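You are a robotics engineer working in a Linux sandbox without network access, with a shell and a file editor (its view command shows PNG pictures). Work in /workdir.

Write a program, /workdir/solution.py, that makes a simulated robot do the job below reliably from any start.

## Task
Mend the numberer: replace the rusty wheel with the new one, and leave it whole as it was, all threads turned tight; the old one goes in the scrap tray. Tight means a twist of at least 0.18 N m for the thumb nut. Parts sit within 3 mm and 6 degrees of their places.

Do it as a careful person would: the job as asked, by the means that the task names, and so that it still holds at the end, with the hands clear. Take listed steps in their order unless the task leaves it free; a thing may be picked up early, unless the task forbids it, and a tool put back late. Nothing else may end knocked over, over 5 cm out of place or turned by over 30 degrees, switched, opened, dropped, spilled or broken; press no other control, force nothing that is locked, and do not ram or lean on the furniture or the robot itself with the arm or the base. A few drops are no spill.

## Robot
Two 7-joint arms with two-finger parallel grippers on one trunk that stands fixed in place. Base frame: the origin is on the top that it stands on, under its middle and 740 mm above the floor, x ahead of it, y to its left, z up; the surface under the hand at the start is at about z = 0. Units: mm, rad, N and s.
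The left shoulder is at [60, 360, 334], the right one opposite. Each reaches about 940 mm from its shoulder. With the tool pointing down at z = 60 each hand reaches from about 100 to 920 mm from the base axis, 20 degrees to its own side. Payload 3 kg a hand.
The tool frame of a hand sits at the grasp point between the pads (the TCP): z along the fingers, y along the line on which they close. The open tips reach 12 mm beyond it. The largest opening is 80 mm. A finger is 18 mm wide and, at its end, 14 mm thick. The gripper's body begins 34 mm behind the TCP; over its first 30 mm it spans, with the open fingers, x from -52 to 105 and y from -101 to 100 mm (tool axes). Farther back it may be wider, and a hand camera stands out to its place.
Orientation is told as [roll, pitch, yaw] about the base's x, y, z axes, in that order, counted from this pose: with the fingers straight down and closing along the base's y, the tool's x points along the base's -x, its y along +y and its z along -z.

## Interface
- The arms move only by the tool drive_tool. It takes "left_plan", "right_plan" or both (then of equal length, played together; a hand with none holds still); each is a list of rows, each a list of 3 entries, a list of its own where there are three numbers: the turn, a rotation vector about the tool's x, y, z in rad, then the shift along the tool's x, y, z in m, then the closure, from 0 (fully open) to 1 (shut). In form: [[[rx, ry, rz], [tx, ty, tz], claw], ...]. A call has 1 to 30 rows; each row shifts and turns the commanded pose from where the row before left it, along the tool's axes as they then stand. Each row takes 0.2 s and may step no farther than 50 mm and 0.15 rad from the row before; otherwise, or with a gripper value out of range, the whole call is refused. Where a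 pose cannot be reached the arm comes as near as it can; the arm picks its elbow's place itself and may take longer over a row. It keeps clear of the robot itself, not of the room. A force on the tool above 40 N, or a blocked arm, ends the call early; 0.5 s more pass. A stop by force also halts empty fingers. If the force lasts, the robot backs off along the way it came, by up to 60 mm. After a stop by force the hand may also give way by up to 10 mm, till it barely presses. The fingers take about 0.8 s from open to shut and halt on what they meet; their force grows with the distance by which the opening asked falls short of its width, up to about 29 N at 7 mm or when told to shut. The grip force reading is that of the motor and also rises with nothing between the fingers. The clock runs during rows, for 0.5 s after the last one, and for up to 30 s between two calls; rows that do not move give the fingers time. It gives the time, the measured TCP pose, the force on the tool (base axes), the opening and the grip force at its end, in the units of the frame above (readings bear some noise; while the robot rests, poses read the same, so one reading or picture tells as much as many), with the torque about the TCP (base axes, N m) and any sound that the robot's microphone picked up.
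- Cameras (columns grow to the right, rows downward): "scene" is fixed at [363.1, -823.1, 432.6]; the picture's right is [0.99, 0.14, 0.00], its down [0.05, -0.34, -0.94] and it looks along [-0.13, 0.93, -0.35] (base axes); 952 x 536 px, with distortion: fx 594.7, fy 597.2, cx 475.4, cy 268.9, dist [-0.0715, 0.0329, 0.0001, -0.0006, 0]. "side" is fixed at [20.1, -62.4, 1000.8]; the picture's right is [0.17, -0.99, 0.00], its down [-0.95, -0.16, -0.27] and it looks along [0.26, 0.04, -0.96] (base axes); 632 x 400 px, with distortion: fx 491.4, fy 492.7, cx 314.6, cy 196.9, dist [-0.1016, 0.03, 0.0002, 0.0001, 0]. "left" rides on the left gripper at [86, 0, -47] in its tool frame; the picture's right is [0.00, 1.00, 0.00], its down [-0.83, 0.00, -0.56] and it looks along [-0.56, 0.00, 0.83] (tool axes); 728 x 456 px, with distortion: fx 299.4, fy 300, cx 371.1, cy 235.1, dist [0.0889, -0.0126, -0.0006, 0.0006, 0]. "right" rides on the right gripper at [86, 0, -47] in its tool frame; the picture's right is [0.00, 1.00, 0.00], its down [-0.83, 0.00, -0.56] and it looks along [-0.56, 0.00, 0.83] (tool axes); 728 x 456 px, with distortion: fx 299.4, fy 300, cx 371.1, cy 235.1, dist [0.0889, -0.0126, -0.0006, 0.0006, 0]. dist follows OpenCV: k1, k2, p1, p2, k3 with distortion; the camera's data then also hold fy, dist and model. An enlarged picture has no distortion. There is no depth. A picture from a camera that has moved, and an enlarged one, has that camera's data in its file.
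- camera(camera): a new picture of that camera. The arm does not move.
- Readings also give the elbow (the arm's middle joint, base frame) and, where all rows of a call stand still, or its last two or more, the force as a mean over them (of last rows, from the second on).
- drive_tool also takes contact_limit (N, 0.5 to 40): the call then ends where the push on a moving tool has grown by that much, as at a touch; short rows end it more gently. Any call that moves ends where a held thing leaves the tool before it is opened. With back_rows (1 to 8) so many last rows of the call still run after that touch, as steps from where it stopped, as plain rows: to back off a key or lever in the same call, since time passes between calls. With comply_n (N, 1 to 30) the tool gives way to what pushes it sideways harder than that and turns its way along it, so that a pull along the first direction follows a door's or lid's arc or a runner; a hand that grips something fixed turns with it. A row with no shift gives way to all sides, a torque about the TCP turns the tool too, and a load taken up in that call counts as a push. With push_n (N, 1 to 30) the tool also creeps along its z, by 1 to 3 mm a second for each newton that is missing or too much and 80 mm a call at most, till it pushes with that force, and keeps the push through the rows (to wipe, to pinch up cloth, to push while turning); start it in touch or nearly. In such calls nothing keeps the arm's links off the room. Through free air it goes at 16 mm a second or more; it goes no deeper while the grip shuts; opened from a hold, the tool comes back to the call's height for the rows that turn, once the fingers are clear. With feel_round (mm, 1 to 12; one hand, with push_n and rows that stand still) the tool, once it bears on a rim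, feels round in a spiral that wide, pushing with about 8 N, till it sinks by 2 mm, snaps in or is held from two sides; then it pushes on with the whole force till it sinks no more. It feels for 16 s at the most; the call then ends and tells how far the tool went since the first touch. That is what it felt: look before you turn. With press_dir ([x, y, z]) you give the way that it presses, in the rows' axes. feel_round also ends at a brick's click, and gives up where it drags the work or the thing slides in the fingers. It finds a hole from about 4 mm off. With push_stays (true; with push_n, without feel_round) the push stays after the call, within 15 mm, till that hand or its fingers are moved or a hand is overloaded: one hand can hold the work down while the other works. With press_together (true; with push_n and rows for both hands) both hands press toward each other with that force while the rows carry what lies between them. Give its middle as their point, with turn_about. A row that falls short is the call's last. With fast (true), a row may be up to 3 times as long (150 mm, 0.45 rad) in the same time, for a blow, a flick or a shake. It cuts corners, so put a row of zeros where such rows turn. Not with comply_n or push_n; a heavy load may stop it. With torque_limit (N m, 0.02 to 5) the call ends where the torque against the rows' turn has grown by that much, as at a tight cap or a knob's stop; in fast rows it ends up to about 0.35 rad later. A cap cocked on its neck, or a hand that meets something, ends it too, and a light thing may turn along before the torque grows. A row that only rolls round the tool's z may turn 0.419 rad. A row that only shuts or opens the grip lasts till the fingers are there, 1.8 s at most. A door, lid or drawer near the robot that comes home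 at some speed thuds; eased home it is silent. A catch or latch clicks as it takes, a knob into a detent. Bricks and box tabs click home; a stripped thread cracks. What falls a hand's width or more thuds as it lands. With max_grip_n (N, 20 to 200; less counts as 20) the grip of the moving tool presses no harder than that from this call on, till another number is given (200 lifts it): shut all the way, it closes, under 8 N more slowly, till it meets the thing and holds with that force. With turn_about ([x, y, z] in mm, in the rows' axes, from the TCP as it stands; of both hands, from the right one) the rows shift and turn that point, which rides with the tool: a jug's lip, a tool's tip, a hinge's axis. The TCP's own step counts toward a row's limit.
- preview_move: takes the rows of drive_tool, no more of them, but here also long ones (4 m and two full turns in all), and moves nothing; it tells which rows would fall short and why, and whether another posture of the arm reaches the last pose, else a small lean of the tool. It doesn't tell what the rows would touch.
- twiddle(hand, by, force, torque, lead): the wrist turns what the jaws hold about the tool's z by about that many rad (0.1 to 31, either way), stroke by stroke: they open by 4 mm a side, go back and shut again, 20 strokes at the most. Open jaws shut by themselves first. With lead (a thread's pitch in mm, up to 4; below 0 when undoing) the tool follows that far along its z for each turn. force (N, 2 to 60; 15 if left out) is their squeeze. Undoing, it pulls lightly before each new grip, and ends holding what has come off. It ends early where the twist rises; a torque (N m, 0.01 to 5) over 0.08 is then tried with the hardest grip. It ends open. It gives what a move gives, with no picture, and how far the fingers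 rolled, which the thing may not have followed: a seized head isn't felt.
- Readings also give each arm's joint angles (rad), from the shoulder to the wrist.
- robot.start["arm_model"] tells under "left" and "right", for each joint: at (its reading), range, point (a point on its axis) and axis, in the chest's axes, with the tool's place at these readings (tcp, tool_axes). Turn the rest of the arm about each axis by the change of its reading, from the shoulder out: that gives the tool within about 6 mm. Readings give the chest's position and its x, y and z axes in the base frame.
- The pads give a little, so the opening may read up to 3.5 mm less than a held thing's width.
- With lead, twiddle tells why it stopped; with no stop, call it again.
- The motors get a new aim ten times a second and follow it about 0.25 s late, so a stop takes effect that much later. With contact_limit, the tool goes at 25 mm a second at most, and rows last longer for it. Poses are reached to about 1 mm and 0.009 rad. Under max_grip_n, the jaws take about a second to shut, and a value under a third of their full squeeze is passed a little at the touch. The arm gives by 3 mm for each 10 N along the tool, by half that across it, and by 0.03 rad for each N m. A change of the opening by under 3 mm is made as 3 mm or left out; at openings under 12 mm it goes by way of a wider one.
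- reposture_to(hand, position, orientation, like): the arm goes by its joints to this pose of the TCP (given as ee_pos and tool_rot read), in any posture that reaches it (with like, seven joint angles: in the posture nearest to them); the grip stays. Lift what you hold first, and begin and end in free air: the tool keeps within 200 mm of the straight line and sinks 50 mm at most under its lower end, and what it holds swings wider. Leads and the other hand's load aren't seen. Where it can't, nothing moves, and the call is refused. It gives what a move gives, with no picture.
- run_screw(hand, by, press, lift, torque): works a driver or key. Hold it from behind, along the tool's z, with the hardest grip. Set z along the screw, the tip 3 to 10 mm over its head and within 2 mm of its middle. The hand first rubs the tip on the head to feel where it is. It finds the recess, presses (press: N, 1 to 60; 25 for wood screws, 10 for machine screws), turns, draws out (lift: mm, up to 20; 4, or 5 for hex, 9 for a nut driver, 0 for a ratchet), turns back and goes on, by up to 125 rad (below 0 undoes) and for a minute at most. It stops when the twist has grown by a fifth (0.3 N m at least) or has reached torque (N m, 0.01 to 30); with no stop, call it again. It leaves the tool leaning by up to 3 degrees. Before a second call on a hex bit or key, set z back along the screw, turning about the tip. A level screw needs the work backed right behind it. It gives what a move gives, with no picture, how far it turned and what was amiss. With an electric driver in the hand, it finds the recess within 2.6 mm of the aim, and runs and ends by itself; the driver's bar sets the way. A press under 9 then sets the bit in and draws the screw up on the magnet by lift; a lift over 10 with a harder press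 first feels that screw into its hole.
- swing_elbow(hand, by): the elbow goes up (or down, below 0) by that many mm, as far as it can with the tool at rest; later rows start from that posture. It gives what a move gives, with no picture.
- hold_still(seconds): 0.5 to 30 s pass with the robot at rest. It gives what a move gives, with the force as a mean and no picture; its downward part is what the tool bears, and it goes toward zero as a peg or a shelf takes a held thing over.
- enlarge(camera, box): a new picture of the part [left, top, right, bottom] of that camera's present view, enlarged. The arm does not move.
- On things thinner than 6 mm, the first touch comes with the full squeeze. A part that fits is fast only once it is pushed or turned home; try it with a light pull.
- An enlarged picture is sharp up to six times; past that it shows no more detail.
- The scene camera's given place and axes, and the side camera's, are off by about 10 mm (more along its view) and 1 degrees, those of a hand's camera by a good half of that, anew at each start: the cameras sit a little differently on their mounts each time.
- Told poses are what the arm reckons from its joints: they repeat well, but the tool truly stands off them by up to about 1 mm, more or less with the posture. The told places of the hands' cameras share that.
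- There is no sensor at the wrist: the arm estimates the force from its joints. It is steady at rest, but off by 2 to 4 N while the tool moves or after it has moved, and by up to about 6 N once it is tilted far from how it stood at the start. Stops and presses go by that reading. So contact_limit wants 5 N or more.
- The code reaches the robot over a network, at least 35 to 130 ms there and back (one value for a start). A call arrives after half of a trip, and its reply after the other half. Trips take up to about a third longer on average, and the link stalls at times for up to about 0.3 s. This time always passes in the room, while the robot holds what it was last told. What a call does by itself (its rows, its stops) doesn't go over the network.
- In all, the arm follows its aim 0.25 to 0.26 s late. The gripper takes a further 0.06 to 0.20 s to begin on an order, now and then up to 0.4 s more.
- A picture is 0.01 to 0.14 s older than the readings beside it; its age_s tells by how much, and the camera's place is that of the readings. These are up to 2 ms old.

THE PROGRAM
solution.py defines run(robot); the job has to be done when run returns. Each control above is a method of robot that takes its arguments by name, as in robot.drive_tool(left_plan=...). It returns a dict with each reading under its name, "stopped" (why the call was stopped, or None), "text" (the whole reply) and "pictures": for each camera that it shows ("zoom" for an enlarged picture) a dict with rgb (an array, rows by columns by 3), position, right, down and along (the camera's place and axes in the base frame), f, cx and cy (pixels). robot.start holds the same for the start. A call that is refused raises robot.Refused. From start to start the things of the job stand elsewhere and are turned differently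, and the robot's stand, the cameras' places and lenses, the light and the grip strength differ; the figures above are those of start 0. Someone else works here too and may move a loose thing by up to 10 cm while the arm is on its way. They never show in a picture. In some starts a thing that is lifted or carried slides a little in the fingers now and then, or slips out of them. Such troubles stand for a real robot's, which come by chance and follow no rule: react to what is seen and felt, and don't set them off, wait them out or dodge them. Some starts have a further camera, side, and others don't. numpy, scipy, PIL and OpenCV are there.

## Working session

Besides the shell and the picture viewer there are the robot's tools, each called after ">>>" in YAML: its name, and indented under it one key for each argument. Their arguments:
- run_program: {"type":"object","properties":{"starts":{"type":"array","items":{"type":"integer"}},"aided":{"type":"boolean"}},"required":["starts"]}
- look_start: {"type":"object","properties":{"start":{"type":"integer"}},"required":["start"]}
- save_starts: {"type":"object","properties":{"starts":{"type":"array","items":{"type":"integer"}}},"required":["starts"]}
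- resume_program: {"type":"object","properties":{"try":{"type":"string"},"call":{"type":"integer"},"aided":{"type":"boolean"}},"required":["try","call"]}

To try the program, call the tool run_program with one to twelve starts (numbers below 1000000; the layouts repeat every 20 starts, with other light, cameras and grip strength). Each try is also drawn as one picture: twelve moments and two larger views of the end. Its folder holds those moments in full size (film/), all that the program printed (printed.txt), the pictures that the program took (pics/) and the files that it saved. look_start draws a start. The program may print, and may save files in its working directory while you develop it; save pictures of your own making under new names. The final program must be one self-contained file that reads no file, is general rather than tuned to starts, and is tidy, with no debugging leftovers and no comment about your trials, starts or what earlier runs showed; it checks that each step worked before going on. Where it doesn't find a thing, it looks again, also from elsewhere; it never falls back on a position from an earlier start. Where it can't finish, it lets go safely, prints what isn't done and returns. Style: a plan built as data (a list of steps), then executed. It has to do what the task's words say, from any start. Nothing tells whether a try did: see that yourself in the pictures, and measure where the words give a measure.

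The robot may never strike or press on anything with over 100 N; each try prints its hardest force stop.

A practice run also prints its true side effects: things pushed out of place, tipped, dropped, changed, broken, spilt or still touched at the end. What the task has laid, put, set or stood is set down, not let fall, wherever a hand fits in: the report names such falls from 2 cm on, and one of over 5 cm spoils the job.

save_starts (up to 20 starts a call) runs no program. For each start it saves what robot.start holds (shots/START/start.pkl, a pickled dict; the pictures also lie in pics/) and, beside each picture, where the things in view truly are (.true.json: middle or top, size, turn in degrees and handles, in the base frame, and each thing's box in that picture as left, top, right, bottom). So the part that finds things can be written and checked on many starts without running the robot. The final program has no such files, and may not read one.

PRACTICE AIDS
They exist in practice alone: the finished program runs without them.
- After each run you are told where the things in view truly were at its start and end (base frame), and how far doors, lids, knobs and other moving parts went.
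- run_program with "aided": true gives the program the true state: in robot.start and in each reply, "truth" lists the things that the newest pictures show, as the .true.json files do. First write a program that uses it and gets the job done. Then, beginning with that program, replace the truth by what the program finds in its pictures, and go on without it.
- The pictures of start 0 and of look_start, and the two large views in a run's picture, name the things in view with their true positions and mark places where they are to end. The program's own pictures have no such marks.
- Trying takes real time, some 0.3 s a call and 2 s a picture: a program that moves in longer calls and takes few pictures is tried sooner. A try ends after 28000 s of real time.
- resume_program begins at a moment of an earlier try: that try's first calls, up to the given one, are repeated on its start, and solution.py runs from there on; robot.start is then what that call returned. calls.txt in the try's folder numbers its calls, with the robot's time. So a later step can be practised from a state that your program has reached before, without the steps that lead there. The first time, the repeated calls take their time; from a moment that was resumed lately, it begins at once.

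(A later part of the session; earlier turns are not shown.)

```bash
cd /workdir/dev; cat src/d_vision.py src/d_eyes.py
```

```text
# ---------------------------------------------------------------- pictures

TABLE_CELL = 3
TABLE = np.stack(np.meshgrid(np.arange(90.0, 700, TABLE_CELL), np.arange(-480.0, 480, TABLE_CELL), 6.0), -1)[:, :, 0]


class View:
    """An undistorted picture of the hand's camera, with the hand as it stood."""

    def __init__(self, picture, hand_pose, width, mount):
        self.picture, self.rgb = picture, picture["rgb"]
        self.told = np.column_stack([picture[axis] for axis in ("right", "down", "along")])
        self.told_position = np.array(picture["position"], float)
        self.f, self.centre = picture["f"], np.array([picture["cx"], picture["cy"]])
        self.size = np.array(self.rgb.shape[1::-1])
        self.mount = mount           # shift (mm) and turn (mrad) of the camera from its told place
        self.hand_pose, self.width = hand_pose, width
        self.fingers = ([block(low, high, 2) for low, high in finger_boxes(width)], hand_pose)
        self.smooth = cv2.GaussianBlur(16 * np.sqrt(self.rgb.astype(np.float32) + 8), (0, 0), 1.0)
        gx, gy = (cv2.Sobel(self.smooth, -1, *order, scale=1 / 8) for order in ((1, 0), (0, 1)))
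        xx, yy, xy = ((a * b).mean(2) for a, b in ((gx, gx), (gy, gy), (gx, gy)))
        self.grain = np.dstack([xx - yy, 2 * xy]) / (xx + yy + 2.0 ** 2)[..., None]
        self.busy = (xx + yy) / (xx + yy + 4.0 ** 2)

    def silhouette(self, mask):
        """The same view, showing nothing but the mask."""
        rgb = np.dstack([mask.astype(np.uint8) * 200] * 3)
        return View({**self.picture, "rgb": rgb}, self.hand_pose, self.width, self.mount)

    def camera(self, mount=None):
        mount = self.mount if mount is None else mount
        return (self.told_position + self.told @ mount[:3],
                self.told @ Rotation.from_rotvec(mount[3:] / 1000).as_matrix())

    @property
    def eye(self):
        return self.camera()[0]

    def project(self, points, mount=None):
        eye, axes = self.camera(mount)
        local = (np.asarray(points, float) - eye) @ axes
        return self.centre + self.f * local[..., :2] / np.maximum(local[..., 2:], 1)

    def rays(self, pixels):
        flat = (np.asarray(pixels, float) - self.centre) / self.f
        return np.concatenate([flat, np.ones_like(flat[..., :1])], -1) @ self.camera()[1].T

    def ground(self, pixels, z=0.0):
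        rays = self.rays(pixels)
        return self.eye + rays * (z - self.eye[2]) / np.minimum(rays[..., 2:], -1e-3)

    def scale(self, point):
        """Pixels per mm at that point."""
        return self.f / ((point - self.eye) @ self.camera()[1][:, 2])

    def shows(self, points, others=()):
        """Which points lie in the picture, hidden neither by the fingers nor by the others."""
        pixels = self.project(points)
        shown = ((pixels > 3) & (pixels < self.size - 4)).all(1)
        for shape, place in (self.fingers, *others):
            back = inverse(place)
            local, eye = carry(back, points), carry(back, self.eye)
            for solid in shape:
                shown &= ~solid.hides(local, eye)
        return shown

    def edges(self, shape, place, others=()):
        """The points and directions of the shape's edges that show, in the shape's frame."""
        eye = carry(inverse(place), self.eye)
        points, tangents = map(np.vstack, zip(*(solid.edges(eye) for solid in shape)))
        shown = self.shows(carry(place, points), [*others, (shape, place)] if shape[1:] else others)
        return points[shown], tangents[shown]

    def trace(self, place, points, tangents):
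        """Those edges in the picture: pixels and unit normals."""
        pixels = self.project(carry(place, points))
        along = self.project(carry(place, points + 0.1 * tangents)) - pixels
        along /= np.linalg.norm(along, axis=1, keepdims=True) + 1e-9
        return pixels, along[:, ::-1] * [1, -1]

    def nearest_edges(self, pixels, normals, reach):
        """Where the picture has an edge within reach along each normal, and whether it has one."""
        steps = np.arange(-reach - 1, reach + 2.0)
        across = normals[:, ::-1] * [1, -1]
        profile = np.mean([sample(self.smooth, (pixels + s * across)[:, None] + steps[:, None] * normals[:, None])
                           for s in (-2, 0, 2)], 0)
        slope = np.linalg.norm(profile[:, 2:] - profile[:, :-2], axis=-1)
        steps = steps[1:-1]
        peak = np.zeros_like(slope, bool)
        peak[:, 1:-1] = (slope[:, 1:-1] >= slope[:, :-2]) & (slope[:, 1:-1] > slope[:, 2:])
        best = (peak * np.sqrt(slope) * np.exp(-0.7 * (steps / reach) ** 2)).argmax(1).clip(1, len(steps) - 2)
        rows = np.arange(len(best))
        a, b, c = (slope[rows, best + k] for k in (-1, 0, 1))
        offset = steps[best] + np.clip((a - c) / np.minimum(2 * (a - 2 * b + c), -1e-6), -1, 1)
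        return pixels + offset[:, None] * normals, peak[rows, best] & (b > 5)

    def agreement(self, shape, place, others=()):
        """For each edge point that shows, how well (up to 1) the picture has such an edge."""
        pixels, normals = self.trace(place, *self.edges(shape, place, others))
        if not len(pixels):
            return np.zeros(0)
        found, there = self.nearest_edges(pixels, normals, 3)
        return there * (sample(self.grain, found) * doubled(normals)).sum(1).clip(0)

    def slide(self, shape, place, radius, others=()):
        """Shift the shape level by up to radius, to where it fits best: (score, new place)."""
        points, tangents = self.edges(shape, place, others)
        if len(points) < 12:
            return 0.0, place
        pixels, normals = self.trace(place, points, tangents)
        middle = carry(place, points.mean(0))
        shrink = min(1.0, 1.6 / self.scale(middle))
        reach = int(radius * self.scale(middle) * shrink) + 1
        field = cv2.resize(self.grain, None, fx=shrink, fy=shrink, interpolation=cv2.INTER_AREA)
        field = np.pad(cv2.GaussianBlur(field, (0, 0), 0.8), ((reach + 1,) * 2, (reach + 1,) * 2, (0, 0)))
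        scores = np.zeros((2 * reach + 1,) * 2)
        for (u, v), way in zip(((pixels + 0.5) * shrink).astype(int) + 1, doubled(normals)):
            scores += field[v:v + 2 * reach + 1, u:u + 2 * reach + 1] @ way
        v, u = np.unravel_index(scores.argmax(), scores.shape)
        moved = self.ground(self.project(middle) + (np.array([u, v]) - reach) / shrink, middle[2])
        return scores.max() / len(points), place + pose(*(moved - middle))

    def match(self, shape, guesses, radius, spread, others=()):
        """The shape's best pose near any of the guesses, and the share of its edges seen there."""
        _, place = max((self.slide(shape, guess, radius, others) for guess in guesses), key=lambda fit: fit[0])
        extent = np.ptp(np.vstack([solid.points for solid in shape]), axis=0).max() * self.scale(place[:3])
        reaches = np.rint(np.geomspace(np.clip(0.04 * extent, 5, 16), 3, 5))
        place = settle(place, spread, lambda x: [(self, self.mount, shape, x, others)], [*reaches, 3])
        agreement = self.agreement(shape, place, others)
        unhidden = sum(len(solid.edges(carry(inverse(place), self.eye))[0]) for solid in shape)
        return place, agreement.sum() / max(len(agreement), 0.45 * unhidden)

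    def peaks(self, weights, size, others):
        """Places on the table, best first, where the picture's weights are high over size (mm)."""
        open_table = self.shows(TABLE.reshape(-1, 3), others).reshape(TABLE.shape[:2])
        level = sample(weights.astype(np.float32), self.project(TABLE))[..., 0] * open_table
        level = cv2.GaussianBlur(level, (0, 0), size / 3 / TABLE_CELL)
        top = (level == cv2.dilate(level, np.ones((size // TABLE_CELL,) * 2))) & (level > 0.1)
        return [pose(*TABLE[top][i, :2]) for i in np.argsort(-level[top])]

    def colours(self, points):
        return sample(self.rgb, self.project(points)).astype(float)


def sample(image, pixels):
    flat = pixels.reshape(-1, 1, 2).astype(np.float32)
    values = np.vstack([cv2.remap(image, flat[i:i + 30000], None, cv2.INTER_LINEAR, borderMode=cv2.BORDER_REPLICATE)
                        for i in range(0, len(flat), 30000)])
    return values.reshape(*pixels.shape[:-1], -1)


def doubled(normals):
    """Directions by twice their angle, so that opposite ones are the same."""
    return np.c_[normals[:, 0] ** 2 - normals[:, 1] ** 2, 2 * normals[:, 0] * normals[:, 1]]


def settle(x, spread, sightings, reaches):
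    """Fit the numbers x, known to about spread, so that shapes lie on the edges in pictures.

    sightings(x) lists (view, mount, shape, place, others). The search along the edges narrows
    through reaches, in pixels.
    """
    first, x, spread = np.array(x, float), np.array(x, float), np.array(spread, float)
    for reach in reaches:
        matches = []
        for view, mount, shape, place, others in sightings(x):
            view.mount = mount
            points, tangents = view.edges(shape, place, others)
            pixels, normals = view.trace(place, points, tangents)
            found, there = view.nearest_edges(pixels, normals, reach) if len(points) else (pixels, [])
            matches.append((points[there], found[there], normals[there]))

        def misses(x):
            return np.concatenate([
                ((view.project(carry(place, points), mount) - found) * normals).sum(1)
                for (view, mount, _, place, _), (points, found, normals) in zip(sightings(x), matches)])

        miss = misses(x)
        slopes = np.column_stack([(misses(x + 1e-3 * row) - miss) / 1e-3 for row in np.diag(spread)])
        step = np.zeros(len(x))
        for _ in range(8):
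            weights = 0.25 / (1 + ((miss + slopes @ step) / max(0.8, reach / 4)) ** 2)
            step = np.linalg.solve(slopes.T @ (slopes * weights[:, None]) + np.eye(len(x)),
                                   -slopes.T @ (weights * miss) - (x - first) / spread)
        x += step * spread
    return x




# ---------------------------------------------------------------- digits

def arc(y, radius, start=0, end=360, tall=1.0):
    angles = np.radians(np.linspace(start, end, 18))
    return list(zip(radius * np.cos(angles), y + tall * radius * np.sin(angles)))


def drawn(stroke):
    """A digit's stroke (mm) as a picture with 4 pixels to the mm."""
    picture = np.zeros((96, 56), np.uint8)
    cv2.polylines(picture, [np.rint(np.multiply(stroke, 8) + (27.5, 47.5)).astype(np.int32)], False, 255, 11)
    return cv2.GaussianBlur(cv2.resize(picture.astype(np.float32), (28, 48), interpolation=cv2.INTER_AREA), (0, 0), 1)


NINE = arc(1.9, 2.55, -20, 340) + [(0.9, -2.6), (-1.7, -4.8)]
DIGITS = [drawn(stroke) for stroke in (
    arc(0, 2.5, tall=1.75),
    [(-1.7, 2.7), (0.2, 4.7), (0.2, -4.5)],
    arc(2.3, 2.35, 170, -40) + [(-2.6, -4.5), (2.6, -4.5)],
    arc(2.25, 2.2, 150, -90) + arc(-2.2, 2.45, 90, -155),
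    [(1.2, -4.5), (1.2, 4.7), (-2.8, -1.8), (2.6, -1.8)],
    [(2.2, 4.2), (-1.9, 4.2)] + arc(-2, 2.55, 135, -150),
    np.negative(NINE),
    [(-2.5, 4.4), (2.5, 4.4), (-0.8, -4.5)],
    arc(2.3, 2.1, -90, 270) + arc(-2.15, 2.45, 90, 450),
    NINE)]
FACE = np.stack(np.meshgrid(23.0, np.arange(-6.625, 6.7, 0.25), np.arange(0.525, 8.3, 0.25)), -1)[:, 0]


def facing_flats(view, place, others):
    """The flats of a wheel that show well: number, how squarely they are seen, and their picture."""
    for k in range(10):
        points = carry(place, carry(pose(yaw=k * FLAT), FACE))
        sight = view.eye - points.mean((0, 1))
        square = sight @ matrix(chain(place, pose(yaw=k * FLAT)))[:3, 0] / np.linalg.norm(sight)
        if square > 0.42 and view.shows(points[4::9, 4::8].reshape(-1, 3), others).all():
            yield k, square, view.colours(points)


def digit_shift(flats):
    """By how many digits the flats' print is ahead of their numbers, or None if that is unclear."""
    scores, weight = np.zeros(10), 1e-6
    for k, square, picture in flats:
        grey = np.sqrt(picture.mean(-1)).astype(np.float32)
        scores += square * np.roll([cv2.matchTemplate(grey, d, cv2.TM_CCOEFF_NORMED).max() for d in DIGITS], -k)
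        weight += square
    second, best = np.sort(scores)[-2:] / weight
    return int(scores.argmax()) if best > 0.4 and best > second + 0.1 else None


def rustiness(colours):
    red, _, blue = np.median(colours.reshape(-1, 3), 0)
    return math.log((red + 2) / (blue + 2))


# ---------------------------------------------------------------- finding things

SURE = 0.52                          # the share of a shape's edges that has to show
LEVEL = (4, 4, 0.4, 0.003, 0.003, 0.2)           # how far a fit may change a pose
SEATED = (1.5, 1.5, 1.5, 0.003, 0.003, 0.2)
FREE = (4, 4, 4, 0.1, 0.1, 0.2)
MOUNT_SPREAD = (6, 6, 6, 10, 10, 10)


def crossings(a, b):
    """The points that both views show, placed where their rays cross."""
    sift = cv2.SIFT_create(contrastThreshold=0.02)
    (keys_a, marks_a), (keys_b, marks_b) = (
        sift.detectAndCompute(cv2.cvtColor(view.rgb, cv2.COLOR_RGB2GRAY), None) for view in (a, b))
    pairs = cv2.BFMatcher(crossCheck=True).match(marks_a, marks_b)
    u, v = a.rays([keys_a[p.queryIdx].pt for p in pairs]), b.rays([keys_b[p.trainIdx].pt for p in pairs])
    normal = np.cross(u, v)
    size = np.linalg.norm(normal, axis=1) + 1e-9
    depth = (np.cross(b.eye - a.eye, v) * normal).sum(1) / size ** 2
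    return (a.eye + u * depth[:, None])[(np.abs(normal @ (b.eye - a.eye)) < 4 * size) & (depth > 150)]


def is_red(view):
    return view.rgb[..., 0] > 1.7 * view.rgb[..., 1] + 8


class Eyes:
    """Finds things with the camera on the hand."""

    def __init__(self, hand, room):
        self.hand, self.room = hand, room
        self.mount, self.rust_limit = np.zeros(6), None
        picture = hand.robot.start["pictures"][hand.side]
        self.lens, self.bulge = View(picture, hand.pose, hand.width, self.mount), picture["dist"][0]

    def view(self, point=None, half=0.0):
        """A new picture: all of it, or enlarged to reach half (mm) from the point."""
        lens = self.lens
        middle = reach = lens.size / 2
        if point is not None:
            twin = carry(chain(lens.hand_pose, inverse(self.hand.pose)), point)
            flat = (lens.project(twin, self.mount) - lens.centre) / lens.f
            reach = reach * np.clip(half * lens.scale(twin) / reach[1], 0.17, 1)
            middle = np.clip(lens.centre + lens.f * flat * (1 + self.bulge * flat @ flat), reach, lens.size - reach)
        box = [int(v) for v in (*(middle - reach), *(middle + reach))]
        picture = self.hand.robot.enlarge(camera=self.hand.side, box=box)["pictures"]["zoom"]
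        return View(picture, self.hand.pose, self.hand.width, self.mount)

    def covers(self, without=(), margin=0.0):
        """All that can stand between the camera and a thing."""
        boxes, load = self.room.boxes(without), self.hand.load
        if load and load not in without:
            boxes.append((chain(self.hand.pose, load.held), load.kind.low, load.kind.high))
        return [([block(low, high, margin)], place) for place, low, high in boxes]

    def find_leaflet(self, a, b):
        """The leaflet's box, from the print that lies on a slope; its unseen ends count in full."""
        a.mount = b.mount = self.mount
        points = crossings(a, b)
        points = points[(points[:, 2] > 15) & (points[:, 2] < 290)]
        page = points[:0]
        for yaw in np.arange(-1.3, 1.3, 0.015):
            foot = points @ [math.cos(yaw), math.sin(yaw), -1 / math.tan(LEAFLET_SLOPE)]
            page = max([page, *(points[np.abs(foot - f) < 4] for f in foot)], key=len)
        if len(page) < 20:
            return None
        normal = np.linalg.svd(page - page.mean(0), full_matrices=False)[2][2]
        turn = pose(yaw=math.atan(normal[1] / normal[0]))
        ahead, across, up = carry(inverse(turn), page).T
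        foot = np.median(ahead - up / math.tan(LEAFLET_SLOPE))
        (length, width), (right, left) = LEAFLET_SIZE, np.sort(across)[[1, -2]]
        return (chain(turn, pose(foot, lean=-LEAFLET_SLOPE)), (-8, left - width, -400), (length, right + width, 0))

    def find_numberer(self, view):
        covers, ring = self.covers(), np.c_[polygon(9, 12), np.zeros(12)]
        for peak in view.peaks(view.busy * ~is_red(view), 100, self.covers(margin=20))[:3]:
            close = self.view(peak[:3], 120)
            place, _ = close.match(NUMBERER_SHAPE, [chain(peak + pose(yaw=yaw), pose(-17))
                                                    for yaw in np.arange(0, TURN, 0.12)], 35, LEVEL, covers)
            for guess in (place, chain(place, pose(38, yaw=math.pi))):
                place, share = close.match(NUMBERER_SHAPE, [guess], 30, LEVEL, covers)
                nut, bridge = (np.median(close.colours(carry(place, ring + at))[:, 0])
                               for at in ((0, 0, NUT_SEAT + 16), (POST, 0, NUT_SEAT)))
                if share > SURE and nut < 0.8 * bridge:
                    return at_height(place, 0) * [1, 1, 1, 0, 0, 1]
        return None

    def find_tray(self, view):
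        covers, red = self.covers(["tray"]), is_red(view)
        for peak in view.peaks(red, 100, covers)[:1]:
            guesses = [peak + pose(yaw=yaw) for yaw in np.arange(0, math.pi, 0.1)]
            place, share = view.silhouette(red).match(TRAY_SHAPE, guesses, 35, LEVEL, covers)
            if share > SURE:
                return at_height(place, 0)
        return None

    def calibrate(self, views):
        """Fit the camera's mount and the numberer's place to views of it from all round."""
        rough, middle = self.room.numberer, (21, 0, NUT_SEAT)
        tower = [block((-25, -25, STACK_FOOT), (25, 25, 117)), block((0, -15, BRIDGE_SEAT), (60, 15, NUT_SEAT))]
        spread = np.r_[MOUNT_SPREAD, 10, 10, 0.5, 0.05, [0.25] * 3 * len(views)]

        def sightings(x):
            for view, wobble in zip(views, x[10:].reshape(-1, 3)):
                view.mount, numberer = x[:6], rough + pose(*(x[6:9] + wobble), yaw=x[9])
                nut = (NUT.shape, raised(numberer, NUT_SEAT))
                yield view, x[:6], BRIDGE.shape, raised(numberer, BRIDGE_SEAT), [nut]
                yield view, x[:6], *nut, []
                yield view, x[:6], BASE_SHAPE, numberer, [(tower, numberer)]

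        def slides(x):
            return [view.slide(shape, place, 36, others)
                    for view, _, shape, place, others in sightings(x) if shape is BRIDGE.shape]

        def misses(y, first, seen):
            point = carry(rough + pose(*y[6:]), middle)
            return np.concatenate([(y - first) / spread[:8]] + [
                (view.project(point, y[:6]) - pixel) / (0.7 * view.scale(point)) for view, pixel in zip(views, seen)])

        x = np.zeros(len(spread))
        along = np.eye(len(x))[2]
        for _ in range(2):
            x = max((x + z * along for z in range(-30, 31, 6)), key=lambda x: sum(score for score, _ in slides(x)))
            seen = [view.project(carry(at_height(slid, 0), middle)) for view, (_, slid) in zip(views, slides(x))]
            x[:8] = least_squares(misses, x[:8], loss="soft_l1", args=(x[:8].copy(), seen)).x
        x = settle(x, spread, sightings, (14, 10, 7, 5, 3, 3))
        shares = [view.agreement(*rest).mean() for view, _, *rest in sightings(x) if rest[0] is BRIDGE.shape]
        if min(shares) < 0.45 or np.mean(shares) < SURE:
            return None
        self.mount = x[:6]
        return at_height(rough + pose(*x[6:8], yaw=x[9]), 0)

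    def read_stack(self, views, wheels):
        """Note which of the wheels is rusty and how their digits stand."""
        covers = self.covers(wheels)
        flats = [[flat for view in views for flat in facing_flats(view, wheel.pose, covers)] for wheel in wheels]
        if not all(flats):
            return False
        rust = [rustiness(np.array([picture for _, _, picture in seen])) for seen in flats]
        shift = digit_shift(sum(flats, []))
        second, most = sorted(rust)[-2:]
        if shift is None or most < second + 0.2:
            return False
        self.rust_limit = (most + second) / 2
        for wheel, level in zip(wheels, rust):
            wheel.rusty = level > self.rust_limit
            wheel.seat[5] -= shift * FLAT
        return True

    def close_up(self, part, place, margin):
        return self.view(carry(place, part.kind.middle), 0.6 * (part.kind.high[0] - part.kind.low[0]) + margin + 6)

    def fit(self, view, part, place, turns, radius, spread):
        """The part's pose near that place, turned by any of the turns, and how surely it is there."""
        kind = part.kind
        guesses = [part.turned(place, turn) for turn in (turns if kind is not NUT else [0])]
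        place, share = view.match(kind.shape, guesses, radius, spread, self.covers([part], -0.5))
        face = view.colours(carry(place, np.c_[polygon(12 if kind is NUT else 19, 20), np.full(20, kind.middle[2])]))
        if kind is not BRIDGE and (rustiness(face) > self.rust_limit) != part.rusty:
            share = 0.0
        return place, share

    def sight(self, part, place, radius, spread=LEVEL):
        """The part's pose if it lies about as at that place, or else None."""
        place, share = self.fit(self.close_up(part, place, radius), part, place, np.arange(-4, 5) * 0.04, radius, spread)
        return place if share > SURE else None

    def on_spindle(self, part):
        """The pose of a part that has dropped back onto the spindle, or None."""
        home = self.room.home(part)
        levels = {WHEEL: (home[2], BRIDGE_SEAT - 1), BRIDGE: (home[2], 103), NUT: (home[2], THREAD_START)}[part.kind]
        view = self.close_up(part, at_height(home, levels[1]), 12)
        fits = [self.fit(view, part, at_height(home, z), part.kind.yaws, 4, FREE) for z in levels]
        fits = [(share, place) for place, share in fits
                if share > SURE and apart(place, home) < 5 and place[2] > home[2] - 4]
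        return max(fits, key=lambda fit: fit[0])[1] if fits else None

    def search(self, part, view):
        """Look closely at all that the view shows on the table, then on the base and in the tray."""
        room, kind = self.room, part.kind
        places = [(peak, 25) for peak in view.peaks(view.busy, 30, self.covers(margin=6))[:6]]
        places += [(chain(room.numberer, pose(18, z=BASE_TOP)), 60), (raised(room.tray, TRAY_FLOOR), 60)]
        for place, radius in places:
            place = chain(place, pose(-kind.middle[0]))
            close = self.close_up(part, place, radius)
            place, share = self.fit(close, part, place, kind.yaws, radius, LEVEL)
            if kind is BRIDGE:
                other_way = self.fit(close, part, part.turned(place, math.pi), [0], 3, LEVEL)
                place, share = max((place, share), other_way, key=lambda fit: fit[1])
            if share > SURE:
                return place
        return None

    def in_hand(self, part):
        """See how the part sits in the fingers now, and read its digits if they are unknown."""
        hand, kind = self.hand, part.kind
        expected = chain(hand.pose, part.held)
        view = self.view(carry(expected, kind.middle), 46)
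        ahead, _, up = carry(part.held, kind.middle) - carry(inverse(hand.pose), view.eye)
        ray = pose(lean=math.atan2(-up, ahead))

        def held(x):
            return chain(pose(*carry(ray, x[:3]), lean=x[3]), part.held)

        slid = chain(inverse(hand.pose), view.slide(kind.shape, expected, 8)[1])
        across = carry(inverse(ray), (slid - part.held)[:3])[2]
        spread = (0.1, 0.3, 3, 0.005) if kind is NUT else (3, 0.5, 3, 0.06)     # the pads hide the nut's width
        x = settle((0, 0, across, 0), spread, lambda x: [(view, self.mount, kind.shape, chain(hand.pose, held(x)), ())],
                   (14, 10, 7, 5, 3, 3))
        place = chain(hand.pose, held(x))
        if np.mean(view.agreement(kind.shape, place)) < SURE:
            return False
        part.held = held(x)
        shift = digit_shift(facing_flats(view, place, ())) if part.unread else None
        if shift is not None:
            part.held, part.unread = chain(part.held, pose(yaw=-shift * FLAT)), False
        return True
```

```bash
cd /workdir; ls runs | tail -20; ls runs/026_start7 | head -30; grep -n "Again\|STEP" runs/026_start7/out.txt | cut -c1-200
```

```text
021_start19
022_start15
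022_start17
023_start15
023_start2
024_start2
025_start11
025_start12
025_start19
025_start2
025_start3
025_start8
026_start0
026_start1
026_start12
026_start13
026_start19
026_start3
026_start7
026_start8
calls.txt
film
film.png
moves.txt
out.txt
p000.pkl
p001.pkl
p002.pkl
p003.pkl
p004.pkl
p005.pkl
p006.pkl
p007.pkl
p008.pkl
p009.pkl
p010.pkl
p011.pkl
p012.pkl
p013.pkl
p014.pkl
p015.pkl
p016.pkl
p017.pkl
p018.pkl
p019.pkl
p020.pkl
p021.pkl
p022.pkl
p023.pkl
p024.pkl
1:STEP survey 5.6
7:STEP inspect 9.1
20:STEP locate ('new wheel', 'lost', '') 45.7
25:STEP lay_aside ('thumb nut', 'seated', '') 59.6
26:STEP locate ('thumb nut', 'seated', '') 59.6
27:STEP lift_off ('thumb nut', 'seated', '') 59.6
28:STEP twirl 72.3
30:STEP park ('thumb nut', 'held', '') 262.6
35:STEP lay_aside ('bridge', 'seated', '') 272.5
36:STEP locate ('bridge', 'seated', '') 272.5
37:STEP lift_off ('bridge', 'seated', '') 272.5
38:STEP park ('bridge', 'held', '') 284.5
43:STEP lay_aside ('wheel 5', 'seated', '') 296.9
44:STEP locate ('wheel 5', 'seated', '') 296.9
45:STEP lift_off ('wheel 5', 'seated', '') 296.9
46:STEP park ('wheel 5', 'held', '') 315.2
51:STEP lay_aside ('wheel 4', 'seated', '') 328.3
52:STEP locate ('wheel 4', 'seated', '') 328.3
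53:STEP lift_off ('wheel 4', 'seated', '') 328.3
54:Again, as the wheel 4 has left the fingers.
55:STEP back_off 343.6
56:STEP lay_aside ('wheel 4', 'lost', '') 347.1
57:STEP locate ('wheel 4', 'lost', '') 347.1
61:STEP lift_off ('wheel 4', 'askew', 'unread') 353.4
62:STEP park ('wheel 4', 'held', 'unread') 370.1
68:STEP scrap ('wheel 3', 'seated', '') 387.1
69:STEP locate ('wheel 3', 'seated', '') 387.1
70:STEP lift_off ('wheel 3', 'seated', '') 387.1
79:STEP fit ('new wheel', 'loose', 'unread') 429.9
80:STEP locate ('new wheel', 'loose', 'unread') 429.9
81:STEP pick ('new wheel', 'loose', 'unread') 429.9
84:STEP park ('new wheel', 'held', 'unread') 446.3
90:STEP pick ('new wheel', 'loose', '') 459.8
91:Again, as it found no way there; nothing moved.
92:STEP back_off 471.5
93:STEP fit ('new wheel', 'loose', '') 474.2
94:STEP locate ('new wheel', 'loose', '') 474.2
95:STEP pick ('new wheel', 'loose', '') 474.2
96:Again, as it found no way there; nothing moved.
97:STEP back_off 475.4
98:STEP fit ('new wheel', 'loose', '') 482.1
99:STEP locate ('new wheel', 'loose', '') 482.1
100:STEP pick ('new wheel', 'loose', '') 482.1
103:Again, as it found no way there; nothing moved.
104:STEP back_off 500.4
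105:STEP fit ('new wheel', 'held', '') 509.0
106:STEP locate ('new wheel', 'held', '') 509.0
109:STEP park ('new wheel', 'held', '') 515.4
112:Again, as it found no way there; nothing moved.
113:STEP back_off 517.5
114:STEP fit ('new wheel', 'held', '') 524.9
115:STEP locate ('new wheel', 'held', '') 524.9
116:STEP park ('new wheel', 'held', '') 524.9
119:Again, as the new wheel has left the fingers.
120:STEP back_off 531.5
121:STEP fit ('new wheel', 'lost', '') 539.8
122:STEP locate ('new wheel', 'lost', '') 539.8
130:STEP pick ('new wheel', 'loose', 'unread') 549.6
133:Again, as the new wheel is not where it was.
134:STEP back_off 571.5
135:STEP fit ('new wheel', 'lost', 'unread') 590.0
136:STEP locate ('new wheel', 'lost', 'unread') 590.0
141:STEP pick ('new wheel', 'loose', 'unread') 595.9
144:STEP park ('new wheel', 'held', 'unread') 616.1
150:STEP pick ('new wheel', 'loose', 'unread') 630.5
153:STEP park ('new wheel', 'held', 'unread') 646.5
159:STEP pick ('new wheel', 'loose', '') 657.8
160:Again, as it found no way there; nothing moved.
161:STEP back_off 661.9
162:STEP fit ('new wheel', 'loose', '') 672.9
163:STEP locate ('new wheel', 'loose', '') 672.9
164:STEP pick ('new wheel', 'loose', '') 672.9
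167:Again, as it found no way there; nothing moved.
169:STEP back_off 691.7
170:STEP park ('new wheel', 'held', '') 693.1
173:STEP back_off 693.1
```

```bash
cd /workdir; cat dev/mv.py; sed -n 79,175p runs/026_start7/out.txt | cut -c1-180; python dev/mv.py 026_start7 455 500 | cut -c1-220
```

```text
import re,sys
run,t0,t1=sys.argv[1],float(sys.argv[2]),float(sys.argv[3]); on=False; last=None
for l in open('/workdir/runs/%s/moves.txt'%run):
    m=re.match(r'([\d.]+) (\w+) \[(.*?)\] \[(.*?)\] err \[(.*?)\] \[(.*?)\] F \[(.*?)\] w (\S+) E \[(.*?)\] Q \[(.*?)\](.*)',l)
    if m:
        on=t0<=float(m[1])<=t1
        if m[2]=='raise_elbow' and m[1]==last: continue
        last=m[1]
        if on: print(m[1],m[2][:5],m[3][1:4],' '.join('%.1f'%float(x) if i<3 else x for i,x in enumerate(m[4].split()) if i!=3),'| e',' '.join(m[5].split()),'F',m[7].replace(',',''),'w',m[8],'E',' '.join(m[9].split()).replace('.',''),'Q',' '.join(m[10].split()),' '.join(m[11].split())[:int(sys.argv[4]) if sys.argv[4:] else 110])
    elif on and 'pic' not in l: print(' '.join(l.split())[:130])
STEP fit ('new wheel', 'loose', 'unread') 429.9
STEP locate ('new wheel', 'loose', 'unread') 429.9
STEP pick ('new wheel', 'loose', 'unread') 429.9
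   pic 26 sight
   fit [ 270.05 -227.88    0.03   -0.      0.      0.46] 0.83 from [ 270.7  -228.44    0.03    0.46]
STEP park ('new wheel', 'held', 'unread') 446.3
   pic 27 in_hand
   digits 2 2 [0.46 0.84]
   in_hand True [  0.53  -0.03  -0.28  -0.66  -0.48 -71.63] 
   pic 28 sight
   fit [ 260.46 -225.43    0.01   -0.     -0.     -2.51] 0.89 from [ 260.   -225.      0.     -2.51]
STEP pick ('new wheel', 'loose', '') 459.8
Again, as it found no way there; nothing moved.
STEP back_off 471.5
STEP fit ('new wheel', 'loose', '') 474.2
STEP locate ('new wheel', 'loose', '') 474.2
STEP pick ('new wheel', 'loose', '') 474.2
Again, as it found no way there; nothing moved.
STEP back_off 475.4
STEP fit ('new wheel', 'loose', '') 482.1
STEP locate ('new wheel', 'loose', '') 482.1
STEP pick ('new wheel', 'loose', '') 482.1
   pic 29 sight
   fit [ 260.24 -225.19    0.05   -0.     -0.     -2.51] 0.91 from [ 260.46 -225.43    0.     -2.51]
Again, as it found no way there; nothing moved.
STEP back_off 500.4
STEP fit ('new wheel', 'held', '') 509.0
STEP locate ('new wheel', 'held', '') 509.0
   pic 30 in_hand
   in_hand True [ 2.36  0.1  -2.35  7.01 -3.51 -2.73] 
STEP park ('new wheel', 'held', '') 515.4
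   pic 31 in_hand
   in_hand True [-0.27  0.02  0.25  0.37 -0.17 -0.15] 
Again, as it found no way there; nothing moved.
STEP back_off 517.5
STEP fit ('new wheel', 'held', '') 524.9
STEP locate ('new wheel', 'held', '') 524.9
STEP park ('new wheel', 'held', '') 524.9
   pic 32 in_hand
   in_hand True [ 2.85 -0.28 -1.93  3.95 -1.75 -1.72] 
Again, as the new wheel has left the fingers.
STEP back_off 531.5
STEP fit ('new wheel', 'lost', '') 539.8
STEP locate ('new wheel', 'lost', '') 539.8
   pic 33 on_spindle
   fit [333.69 -74.51  46.12   0.01  -0.04  -3.14] 0.7 from [335.37 -74.97  54.    -3.14]
   fit [331.95 -71.86  91.53  -0.05   0.    -2.83] 0.21 from [335.37 -74.97  90.    -3.14]
   pic 34 locate
    find_tray [217.71 214.19   0.     0.     0.     1.62]
   pic 35 search
   fit [ 299.41 -164.91   -0.03    0.     -0.      0.11] 0.85 from [ 297. -171.    0.    0.]
STEP pick ('new wheel', 'loose', 'unread') 549.6
   pic 36 sight
   fit [ 298.56 -160.77    0.35    0.      0.      0.12] 0.51 from [ 299.41 -164.91   -0.03    0.11]
Again, as the new wheel is not where it was.
STEP back_off 571.5
STEP fit ('new wheel', 'lost', 'unread') 590.0
STEP locate ('new wheel', 'lost', 'unread') 590.0
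   pic 37 locate
    find_tray [217.46 212.06   0.     0.     0.     1.62]
   pic 38 search
   fit [ 299.18 -165.43   -0.06    0.     -0.      0.06] 0.73 from [ 300. -174.    0.    0.]
STEP pick ('new wheel', 'loose', 'unread') 595.9
   pic 39 sight
   fit [ 298.48 -164.14    0.04    0.     -0.      0.19] 0.74 from [ 299.18 -165.43   -0.06    0.06]
STEP park ('new wheel', 'held', 'unread') 616.1
   pic 40 in_hand
   digits 0 0 [0. 0.]
   in_hand True [-1.78  0.1   0.98  3.17 -1.75  1.1 ] unread
   pic 41 sight
   fit [ 259.85 -225.56    0.07    0.      0.      2.42] 0.87 from [ 260.   -225.      0.      2.51]
STEP pick ('new wheel', 'loose', 'unread') 630.5
   pic 42 sight
   fit [ 260.01 -225.55    0.19    0.      0.      2.42] 0.84 from [ 259.85 -225.56    0.      2.42]
STEP park ('new wheel', 'held', 'unread') 646.5
   pic 43 in_hand
   digits 2 6 [0.43 0.8 ]
   in_hand True [ -0.11   0.04  -0.17  -0.24  -0.73 143.26] 
   pic 44 sight
   fit [ 260.67 -224.58    0.03   -0.     -0.     -2.5 ] 0.89 from [ 260.   -225.      0.     -2.51]
STEP pick ('new wheel', 'loose', '') 657.8
Again, as it found no way there; nothing moved.
STEP back_off 661.9
STEP fit ('new wheel', 'loose', '') 672.9
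STEP locate ('new wheel', 'loose', '') 672.9
STEP pick ('new wheel', 'loose', '') 672.9
   pic 45 sight
   fit [ 260.48 -224.55    0.01   -0.     -0.     -2.51] 0.9 from [ 260.67 -224.58    0.     -2.5 ]
Again, as it found no way there; nothing moved.
Not done, as it found no way there; nothing moved: put on the new wheel; put on the wheel 4; put on the wheel 5; put on the bridge; put on the thumb nut; tighten the thumb nut
STEP back_off 691.7
STEP park ('new wheel', 'held', '') 693.1
   pic 46 in_hand
   in_hand True [-0.29 -0.04  1.   -0.33  0.18  0.12] 
STEP back_off 693.1
455.0 drive  260.2 -225.1 24.9 0.01 -3.46 | e -0.33 0.11 -0.35 F -0.8 0.6 1.6 w 44.4 E 156 112 523 Q 1.18 0.7 0.06 1.92 -0.1 0.52 -2.14 [([260.0, -225.0, 18.0], -54.0, 1)]
457.4 drive con 260.2 -225.1 13.1 0.01 -3.46 | e 0.47 -0.59 0.05 F -1.5 1.0 2.6 w 44.4 E 155 106 515 Q 1.2 0.73 0.04 1.91 -0.08 0.5 -2.15 stopped in row 8 (left hand): the force on the tool changed by as much as was aske
458.6 drive  260.2 -225.1 13.1 0.01 -3.46 | e 0.47 -0.59 -0.05 F -2.0 1.0 2.6 w 58.3 E 155 106 515 Q 1.2 0.73 0.04 1.91 -0.08 0.5 -2.15 
459.8 drive  260.2 -225.1 48.0 0.01 -3.46 | e 0.27 0.21 -0.15 F -0.7 0.4 0.6 w 58.3 E 151 121 537 Q 1.19 0.65 0.05 1.94 -0.08 0.55 -2.15 
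# fit [ 260.46 -225.43 0.01 -0. -0. -2.51] 0.89 from [ 260. -225. 0. -2.51]
461.2 drive  260.2 -225.1 48.0 0.01 -3.46 | e 0.27 0.11 -0.35 F -0.8 0.3 0.7 w 58.3 E 151 121 537 Q 1.19 0.65 0.05 1.94 -0.08 0.55 -2.15 
462.8 drive  260.2 -225.1 150.0 0.01 -3.46 | e -0.33 0.41 0.3 F -1.6 1.2 -1.0 w 58.3 E 138 166 585 Q 1.15 0.44 0.09 1.96 -0.08 0.73 -2.15 
464.0 repos  282.7 -168.8 150.0 0.09 -3.22 | e 0.23 0.63 0.5 F -0.7 0.6 0.6 w 58.3 E 129 196 608 Q 1.16 0.32 0.02 2.16 -0.14 0.62 -1.93 
465.2 repos  305.1 -112.6 150.0 0.16 -2.98 | e -0.22 0.16 -0.2 F -0.4 -1.7 2.4 w 58.3 E 129 226 623 Q 1.07 0.23 0.04 2.31 -0.29 0.57 -1.63 
466.4 repos  327.6 -56.3 150.0 0.23 -2.75 | e -0.06 -0.32 -0.1 F -0.2 -1.4 -0.4 w 58.3 E 124 249 634 Q 1.08 0.15 -0.04 2.42 -0.42 0.58 -1.36 
467.6 repos  350.0 0.0 150.0 0.3 -2.51 | e 0.4 0.4 0. F -0.2 -1.7 -0.6 w 58.3 E 122 270 642 Q 1.05 0.09 -0.1 2.5 -0.52 0.62 -1.13 
468.9 repos  327.6 -57.1 150.0 0.39 -2.28 | e -0.42 -0.3 -0.3 F 0.4 1.1 0.5 w 58.3 E 126 226 624 Q 1.13 0.22 -0.04 2.29 -0.47 0.85 -0.83 
470.1 repos  305.2 -114.2 150.0 0.48 -2.04 | e -0.14 0.4 0.1 F 2.2 0.7 -1.4 w 58.3 E 130 177 596 Q 1.21 0.39 -0.01 2.02 -0.39 1.11 -0.59 
471.5 repos  282.9 -171.3 150.0 0.57 -1.8 | e -0.56 0.1 -0.6 F 1.5 -1.1 0.4 w 58.3 E 134 126 550 Q 1.26 0.59 0. 1.67 -0.29 1.39 -0.41 
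471.5 repos  282.9 -171.3 150.0 0.57 -1.8 | e -0.56 0.1 -0.6 F 1.5 -1.1 0.4 w 58.3 E 134 126 550 Q 1.26 0.59 0. 1.67 -0.29 1.39 -0.41 
# Again, as it found no way there; nothing moved.
# STEP back_off 471.5
473.0 drive  282.9 -171.3 150.0 0.57 -1.8 | e -0.06 0.1 -0.1 F 1.3 -0.9 0.2 w 70.5 E 134 126 550 Q 1.26 0.59 0. 1.67 -0.28 1.39 -0.41 
474.2 drive  282.9 -171.3 180.0 0.57 -1.8 | e 0.04 0.3 -0.2 F 0.2 -1.2 -1.5 w 70.5 E 131 136 561 Q 1.26 0.55 0.01 1.66 -0.28 1.44 -0.42 
# STEP fit ('new wheel', 'loose', '') 474.2
# STEP locate ('new wheel', 'loose', '') 474.2
475.4 drive  282.9 -171.3 180.0 0.57 -1.8 | e 0.04 0.3 -0.3 F -0.2 -1.4 -1.5 w 58.3 E 131 136 560 Q 1.26 0.55 0.01 1.66 -0.28 1.44 -0.42 
475.4 repos  282.9 -171.3 180.0 0.57 -1.8 | e 0.04 0.3 -0.3 F -0.2 -1.4 -1.5 w 58.3 E 131 136 560 Q 1.26 0.55 0.01 1.66 -0.28 1.44 -0.42 
# Again, as it found no way there; nothing moved.
# STEP back_off 475.4
476.9 drive  282.9 -171.3 180.0 0.57 -1.8 | e 0.04 0.3 -0.3 F -0.2 -1.4 -1.6 w 70.5 E 131 136 560 Q 1.26 0.55 0.01 1.66 -0.28 1.44 -0.42 
478.5 drive  282.9 -171.3 330.0 0.57 -1.8 | e -0.16 0.5 0.6 F 0.4 -1.7 -0.9 w 70.5 E 121 168 591 Q 1.25 0.41 0.03 1.49 -0.29 1.75 -0.5 
479.7 repos  305.2 -114.2 330.0 0.48 -1.47 | e -0.34 0.6 0. F -0.5 -0.5 -0.6 w 70.5 E 123 216 620 Q 1.17 0.25 -0.02 1.71 -0.14 1.64 -0.29 
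480.9 repos  327.6 -57.1 330.0 0.39 -1.13 | e 0.48 -0.3 -0.1 F -0.5 -0.3 -0.9 w 70.5 E 116 266 642 Q 1.09 0.09 -0.07 1.92 -0.04 1.52 -0.11 
482.1 repos  350.0 0.0 330.0 0.3 -0.8 | e 0.3 0. 0.1 F -0.5 -1.1 0.9 w 70.5 E 100 315 655 Q 1.02 -0.07 -0.13 2.11 0.02 1.4 0.08 
# STEP fit ('new wheel', 'loose', '') 482.1
# STEP locate ('new wheel', 'loose', '') 482.1
483.3 drive  350.0 0.0 330.0 0.3 -0.8 | e 0.3 0. 0. F -0.5 -1.3 0.6 w 58.3 E 101 315 655 Q 1.02 -0.07 -0.13 2.11 0.02 1.4 0.08 
484.5 repos  327.6 -57.1 330.0 0.39 -0.99 | e -0.02 -0.3 -0.5 F 2.4 0.9 -0.8 w 58.3 E 119 265 641 Q 1.06 0.09 -0.07 1.91 0.01 1.53 0. 
485.7 repos  305.2 -114.2 330.0 0.48 -1.18 | e -0.24 0. 0.4 F 1.1 0.3 -0.2 w 58.3 E 133 214 617 Q 1.11 0.27 -0. 1.67 -0.04 1.68 -0.07 
487.1 repos  282.9 -171.3 330.0 0.57 -1.38 | e 0.14 -0.4 -0.3 F 0.9 0.6 -1.5 w 58.3 E 142 156 576 Q 1.17 0.48 0.05 1.36 -0.11 1.86 -0.15 
488.7 repos  260.5 -228.4 330.0 0.66 -1.57 | e 0.01 -0.19 0.2 F 1.7 -1.6 -0.5 w 58.3 E 135 89 501 Q 1.29 0.78 0.03 0.89 -0.2 2.1 -0.29 
492.2 drive  260.5 -228.4 51.1 0.66 -1.57 | e -0.59 -0.29 0.1 F -0.3 -1.6 -1.5 w 58.3 E 201 75 410 Q 0.98 1.11 0.51 1.14 -0.56 1.68 -0.03 
# fit [ 260.24 -225.19 0.05 -0. -0. -2.51] 0.91 from [ 260.46 -225.43 0. -2.51]
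493.3 drive  260.3 -228.2 36.1 0.66 -1.57 | e -0.37 -0.23 0.4 F 0.3 -1.3 -0.8 w 58.3 E 201 73 402 Q 0.99 1.13 0.5 1.13 -0.56 1.66 -0.03 
496.0 drive con 260.3 -228.2 16.1 0.66 -1.57 | e 0.03 0.17 0.3 F 2.2 -1.1 -0.7 w 58.3 E 200 70 389 Q 1. 1.17 0.49 1.11 -0.57 1.64 -0.04 
497.4 drive  260.3 -228.2 16.1 0.66 -1.57 | e 0.03 0.17 0.4 F 2.1 -1.6 -0.4 w 44.4 E 200 70 389 Q 1. 1.17 0.49 1.11 -0.57 1.64 -0.03 
498.9 drive  260.3 -228.2 56.1 0.66 -1.57 | e -0.47 0.37 -0.3 F -0.4 0.6 -3.5 w 44.4 E 201 76 415 Q 0.98 1.09 0.5 1.15 -0.55 1.68 -0.04 [([260.0, -225.0, 45.0], -54.0, 0)]
```

```bash
cd /workdir; grep -n "refus\|no way" runs/026_start7/calls.txt | cut -c1-400 | head -20; sed -n 225,240p runs/026_start7/calls.txt | cut -c1-300
```

```text
225 471.5 s reposture_to
226 473.0 s drive_tool
227 474.2 s drive_tool
228 475.4 s drive_tool
229 476.9 s drive_tool
230 478.5 s drive_tool
231 479.7 s reposture_to
232 480.9 s reposture_to
233 482.1 s reposture_to
234 483.3 s drive_tool
235 484.5 s reposture_to
236 485.7 s reposture_to
237 487.1 s reposture_to
238 488.7 s reposture_to
239 492.2 s drive_tool
240 492.3 s enlarge
```

```bash
cd /workdir; for s in 0 3 8; do echo == $s; grep -n -B4 "Again, as it found no way\|fell short" runs/026_start$s/moves.txt | grep -v "pic\|^--" | sed -E 's/err .* E /E /' | cut -c1-200 | head -24; done; grep -h find_leaflet runs/026_start*/out.txt; cat dev/src/x_elbow.py dev/src/x_survey.py
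```

```text
== 0
169-339.8 reposture [] [ 354.12 -195.32  153.1    -0.      0.5    -2.7 ] E [146. 153. 572.] Q [ 1.17  0.5   0.02  1.87 -0.66  0.92 -1.06]   [([355.0, -195.0, 142.0], -118.0, 9)]
170-341.0 reposture [] [ 355.49 -260.42  153.1    -0.      0.57   -2.77] E [141. 113. 531.] Q [ 1.26  0.67 -0.01  1.6  -0.67  1.02 -1.11]   [([357.0, -260.0, 142.0], -122.0, 5)]
171-342.4 reposture [] [ 356.87 -325.53  153.1    -0.      0.63   -2.83] E [139.  77. 476.] Q [ 1.3   0.86 -0.01  1.27 -0.7   1.14 -1.19]   [([359.0, -325.0, 143.0], -126.0, 2)]
172-343.2 drive [] [ 356.87 -325.53   55.1    -0.      0.63   -2.83] E [139.  77. 476.] Q [ 1.3   0.87 -0.01  1.27 -0.7   1.13 -1.18]   [([359.0, -325.0, 141.0], -126.0, 2)]
173:# Again, as a move fell short (None).
== 3
159-#    in_hand True [-0.28  0.21  0.24 -0.54  0.29  0.19] 
160-331.2 reposture [] [ 321.53 -127.43  153.1    -0.      0.65   -1.88] E [146. 142. 562.] Q [ 1.18  0.55  0.03  1.76 -0.41  1.4  -0.48]   [([322.0, -125.0, 143.0], -72.0, 0)]
161-331.2 reposture [] [ 321.53 -127.43  153.1    -0.      0.65   -1.88] E [146. 142. 562.] Q [ 1.18  0.55  0.03  1.76 -0.41  1.4  -0.48]   [([322.0, -125.0, 143.0], -72.0, 0)]
162:# Again, as it found no way there; nothing moved.
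167-# STEP park ('wheel 4', 'held', '') 332.4
169-#    in_hand True [ 0.25 -0.24  0.07  0.32 -0.17 -0.11] 
170-332.4 reposture [] [ 321.53 -127.43  180.     -0.      0.65   -1.88] E [143. 152. 572.] Q [ 1.18  0.5   0.04  1.76 -0.41  1.44 -0.5 ]   [([323.0, -125.0, 170.0], -72.0, 0)]
171:# Again, as it found no way there; nothing moved.
292-449.7 drive [] [383.57 -76.38 150.    -0.     0.65  -2.2 ] E [154. 181. 590.] Q [ 1.08  0.41  0.03  2.01 -0.65  1.14 -0.69]   
293-450.7 reposture [] [ 342.49 -110.56  150.     -0.      0.65   -1.99] E [152. 155. 571.] Q [ 1.13  0.5   0.06  1.84 -0.5   1.32 -0.54]   
294-451.8 reposture [] [ 301.42 -144.73  150.     -0.      0.66   -1.77] E [146. 129. 548.] Q [ 1.2   0.6   0.04  1.67 -0.34  1.47 -0.39]   
295-451.8 reposture [] [ 301.42 -144.73  150.     -0.      0.66   -1.77] E [146. 129. 548.] Q [ 1.2   0.6   0.04  1.67 -0.34  1.47 -0.39]   
296:# Again, as it found no way there; nothing moved.
301-# STEP locate ('wheel 4', 'loose', '') 454.1
303-455.3 drive [] [ 301.42 -144.73  180.     -0.      0.66   -1.77] E [143. 138. 559.] Q [ 1.2   0.56  0.05  1.66 -0.34  1.52 -0.41]   
304-455.3 reposture [] [ 301.42 -144.73  180.     -0.      0.66   -1.77] E [143. 138. 559.] Q [ 1.2   0.56  0.05  1.66 -0.34  1.52 -0.41]   
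305:# Again, as it found no way there; nothing moved.
474-615.5 reposture [] [327.49 -44.44 150.    -0.     0.39  -2.51] E [124. 244. 632.] Q [ 1.05  0.16  0.02  2.38 -0.6   0.75 -0.96]   
475-616.6 reposture [] [304.97 -88.87 150.    -0.     0.48  -2.2 ] E [129. 201. 611.] Q [ 1.13  0.3   0.06  2.15 -0.5   1.02 -0.68]   
476-617.9 reposture [] [ 282.46 -133.31  150.     -0.      0.57   -1.89] E [131. 153. 576.] Q [ 1.23  0.48  0.03  1.87 -0.35  1.29 -0.45]   
477-617.9 reposture [] [ 282.46 -133.31  150.     -0.      0.57   -1.89] E [131. 153. 576.] Q [ 1.23  0.48  0.03  1.87 -0.35  1.29 -0.45]   
478:# Again, as it found no way there; nothing moved.
== 8
261-431.3 drive [] [ 258.98 -227.87   16.1    -0.      0.66   -1.57] E [143.  53. 407.] Q [ 1.31  1.09 -0.02  1.15 -0.15  1.54 -0.23]   
262-432.7 drive [] [ 258.98 -227.87   56.1    -0.      0.66   -1.57] E [142.  60. 433.] Q [ 1.31  1.01 -0.02  1.2  -0.15  1.57 -0.23]   [([259.0, -224.0, 46.0], -54.0, 0)]
263-434.8 drive [] [ 258.98 -227.87  151.39   -0.      0.66   -1.57] E [193.  92. 465.] Q [ 0.97  0.93  0.52  1.19 -0.49  1.78 -0.07]   [([259.0, -224.0, 140.0], -54.0, 0)]
264-434.8 reposture [] [ 258.98 -227.87  151.39   -0.      0.66   -1.57] E [193.  92. 465.] Q [ 0.97  0.93  0.52  1.19 -0.49  1.78 -0.07]   [([259.0, -224.0, 140.0], -54.0, 0)]
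265:# Again, as it found no way there; nothing moved.
267-436.0 drive [] [ 258.98 -227.87  180.     -0.      0.66   -1.57] E [189.  96. 475.] Q [ 0.98  0.9   0.52  1.18 -0.48  1.83 -0.08]   [([259.0, -224.0, 169.0], -54.0, 0)]
268-# STEP fit ('new wheel', 'held', '') 436.0
269-# STEP locate ('new wheel', 'held', '') 436.0
270-436.0 reposture [] [ 258.98 -227.87  180.     -0.      0.66   -1.57] E [189.  96. 475.] Q [ 0.98  0.9   0.52  1.18 -0.48  1.83 -0.08]   [([259.0, -224.0, 169.0], -54.0, 0)]
271:# Again, as it found no way there; nothing moved.
    find_leaflet [463.    -4.45   0.    -0.    -1.05  -0.01]
    find_leaflet [456.07 -10.69   0.    -0.    -1.05  -0.02]
    find_leaflet [511.86 -10.31   0.     0.    -1.05  -0.02]
    find_leaflet [516.61  -6.68   0.    -0.    -1.05  -0.01]
    find_leaflet [362.77  88.17   0.    -0.    -1.05   0.24]
    find_leaflet [362.64  86.54   0.    -0.    -1.05   0.23]
    find_leaflet [501.38  40.36   0.     0.    -1.05   0.08]
    find_leaflet [503.49  21.97   0.     0.    -1.05   0.04]
    find_leaflet [365.61 -41.94   0.    -0.    -1.05  -0.11]
    find_leaflet [364.2  -47.68   0.     0.    -1.05  -0.13]
    find_leaflet [558.71 -28.23   0.     0.    -1.05  -0.05]
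    find_leaflet [560.63 -37.31   0.     0.    -1.05  -0.07]
    find_leaflet [482.68 -44.08   0.     0.    -1.05  -0.09]
    find_leaflet [476.89 -45.25   0.    -0.    -1.05  -0.09]
    find_leaflet [474.96  11.09   0.    -0.    -1.05   0.02]
    find_leaflet [466.71  17.57   0.     0.    -1.05   0.04]
def run(robot):
    h = Hand(robot, "left"); print("DONE", h.pose, h.reading("elbow"), h.joints)
    r = robot.camera(camera="scene"); cv2.imwrite("scene.png", r["pictures"]["scene"]["rgb"][..., ::-1])
    r = robot.swing_elbow(hand="left", by=300); print("DONE", r["left_elbow"], r["left_joint angles"], r["left_ee_pos"], r["stopped"], r["text"][:300])
def run(robot):
    h, o = Hand(robot, "left"), Hand(robot, "right")
    o.move(at_height(o.aim, 480), pose(360, -450, 550)); h.move(at_height(h.aim, 420))
    for p in (pose(400, 70, 400, lean=.4), pose(400, -70, 400, lean=.4)):
        h.move(at_height(p, 420), p)
        r = robot.enlarge(camera="left", box=[0, 0, 728, 456]); dev_keep("survey", r["pictures"]["zoom"], h, r["truth"] + [t for t in robot.start["truth"] if "leaflet" in t["name"]])
    r = robot.camera(camera="left"); dev_keep("raw", r["pictures"]["left"], h, r["truth"])
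```

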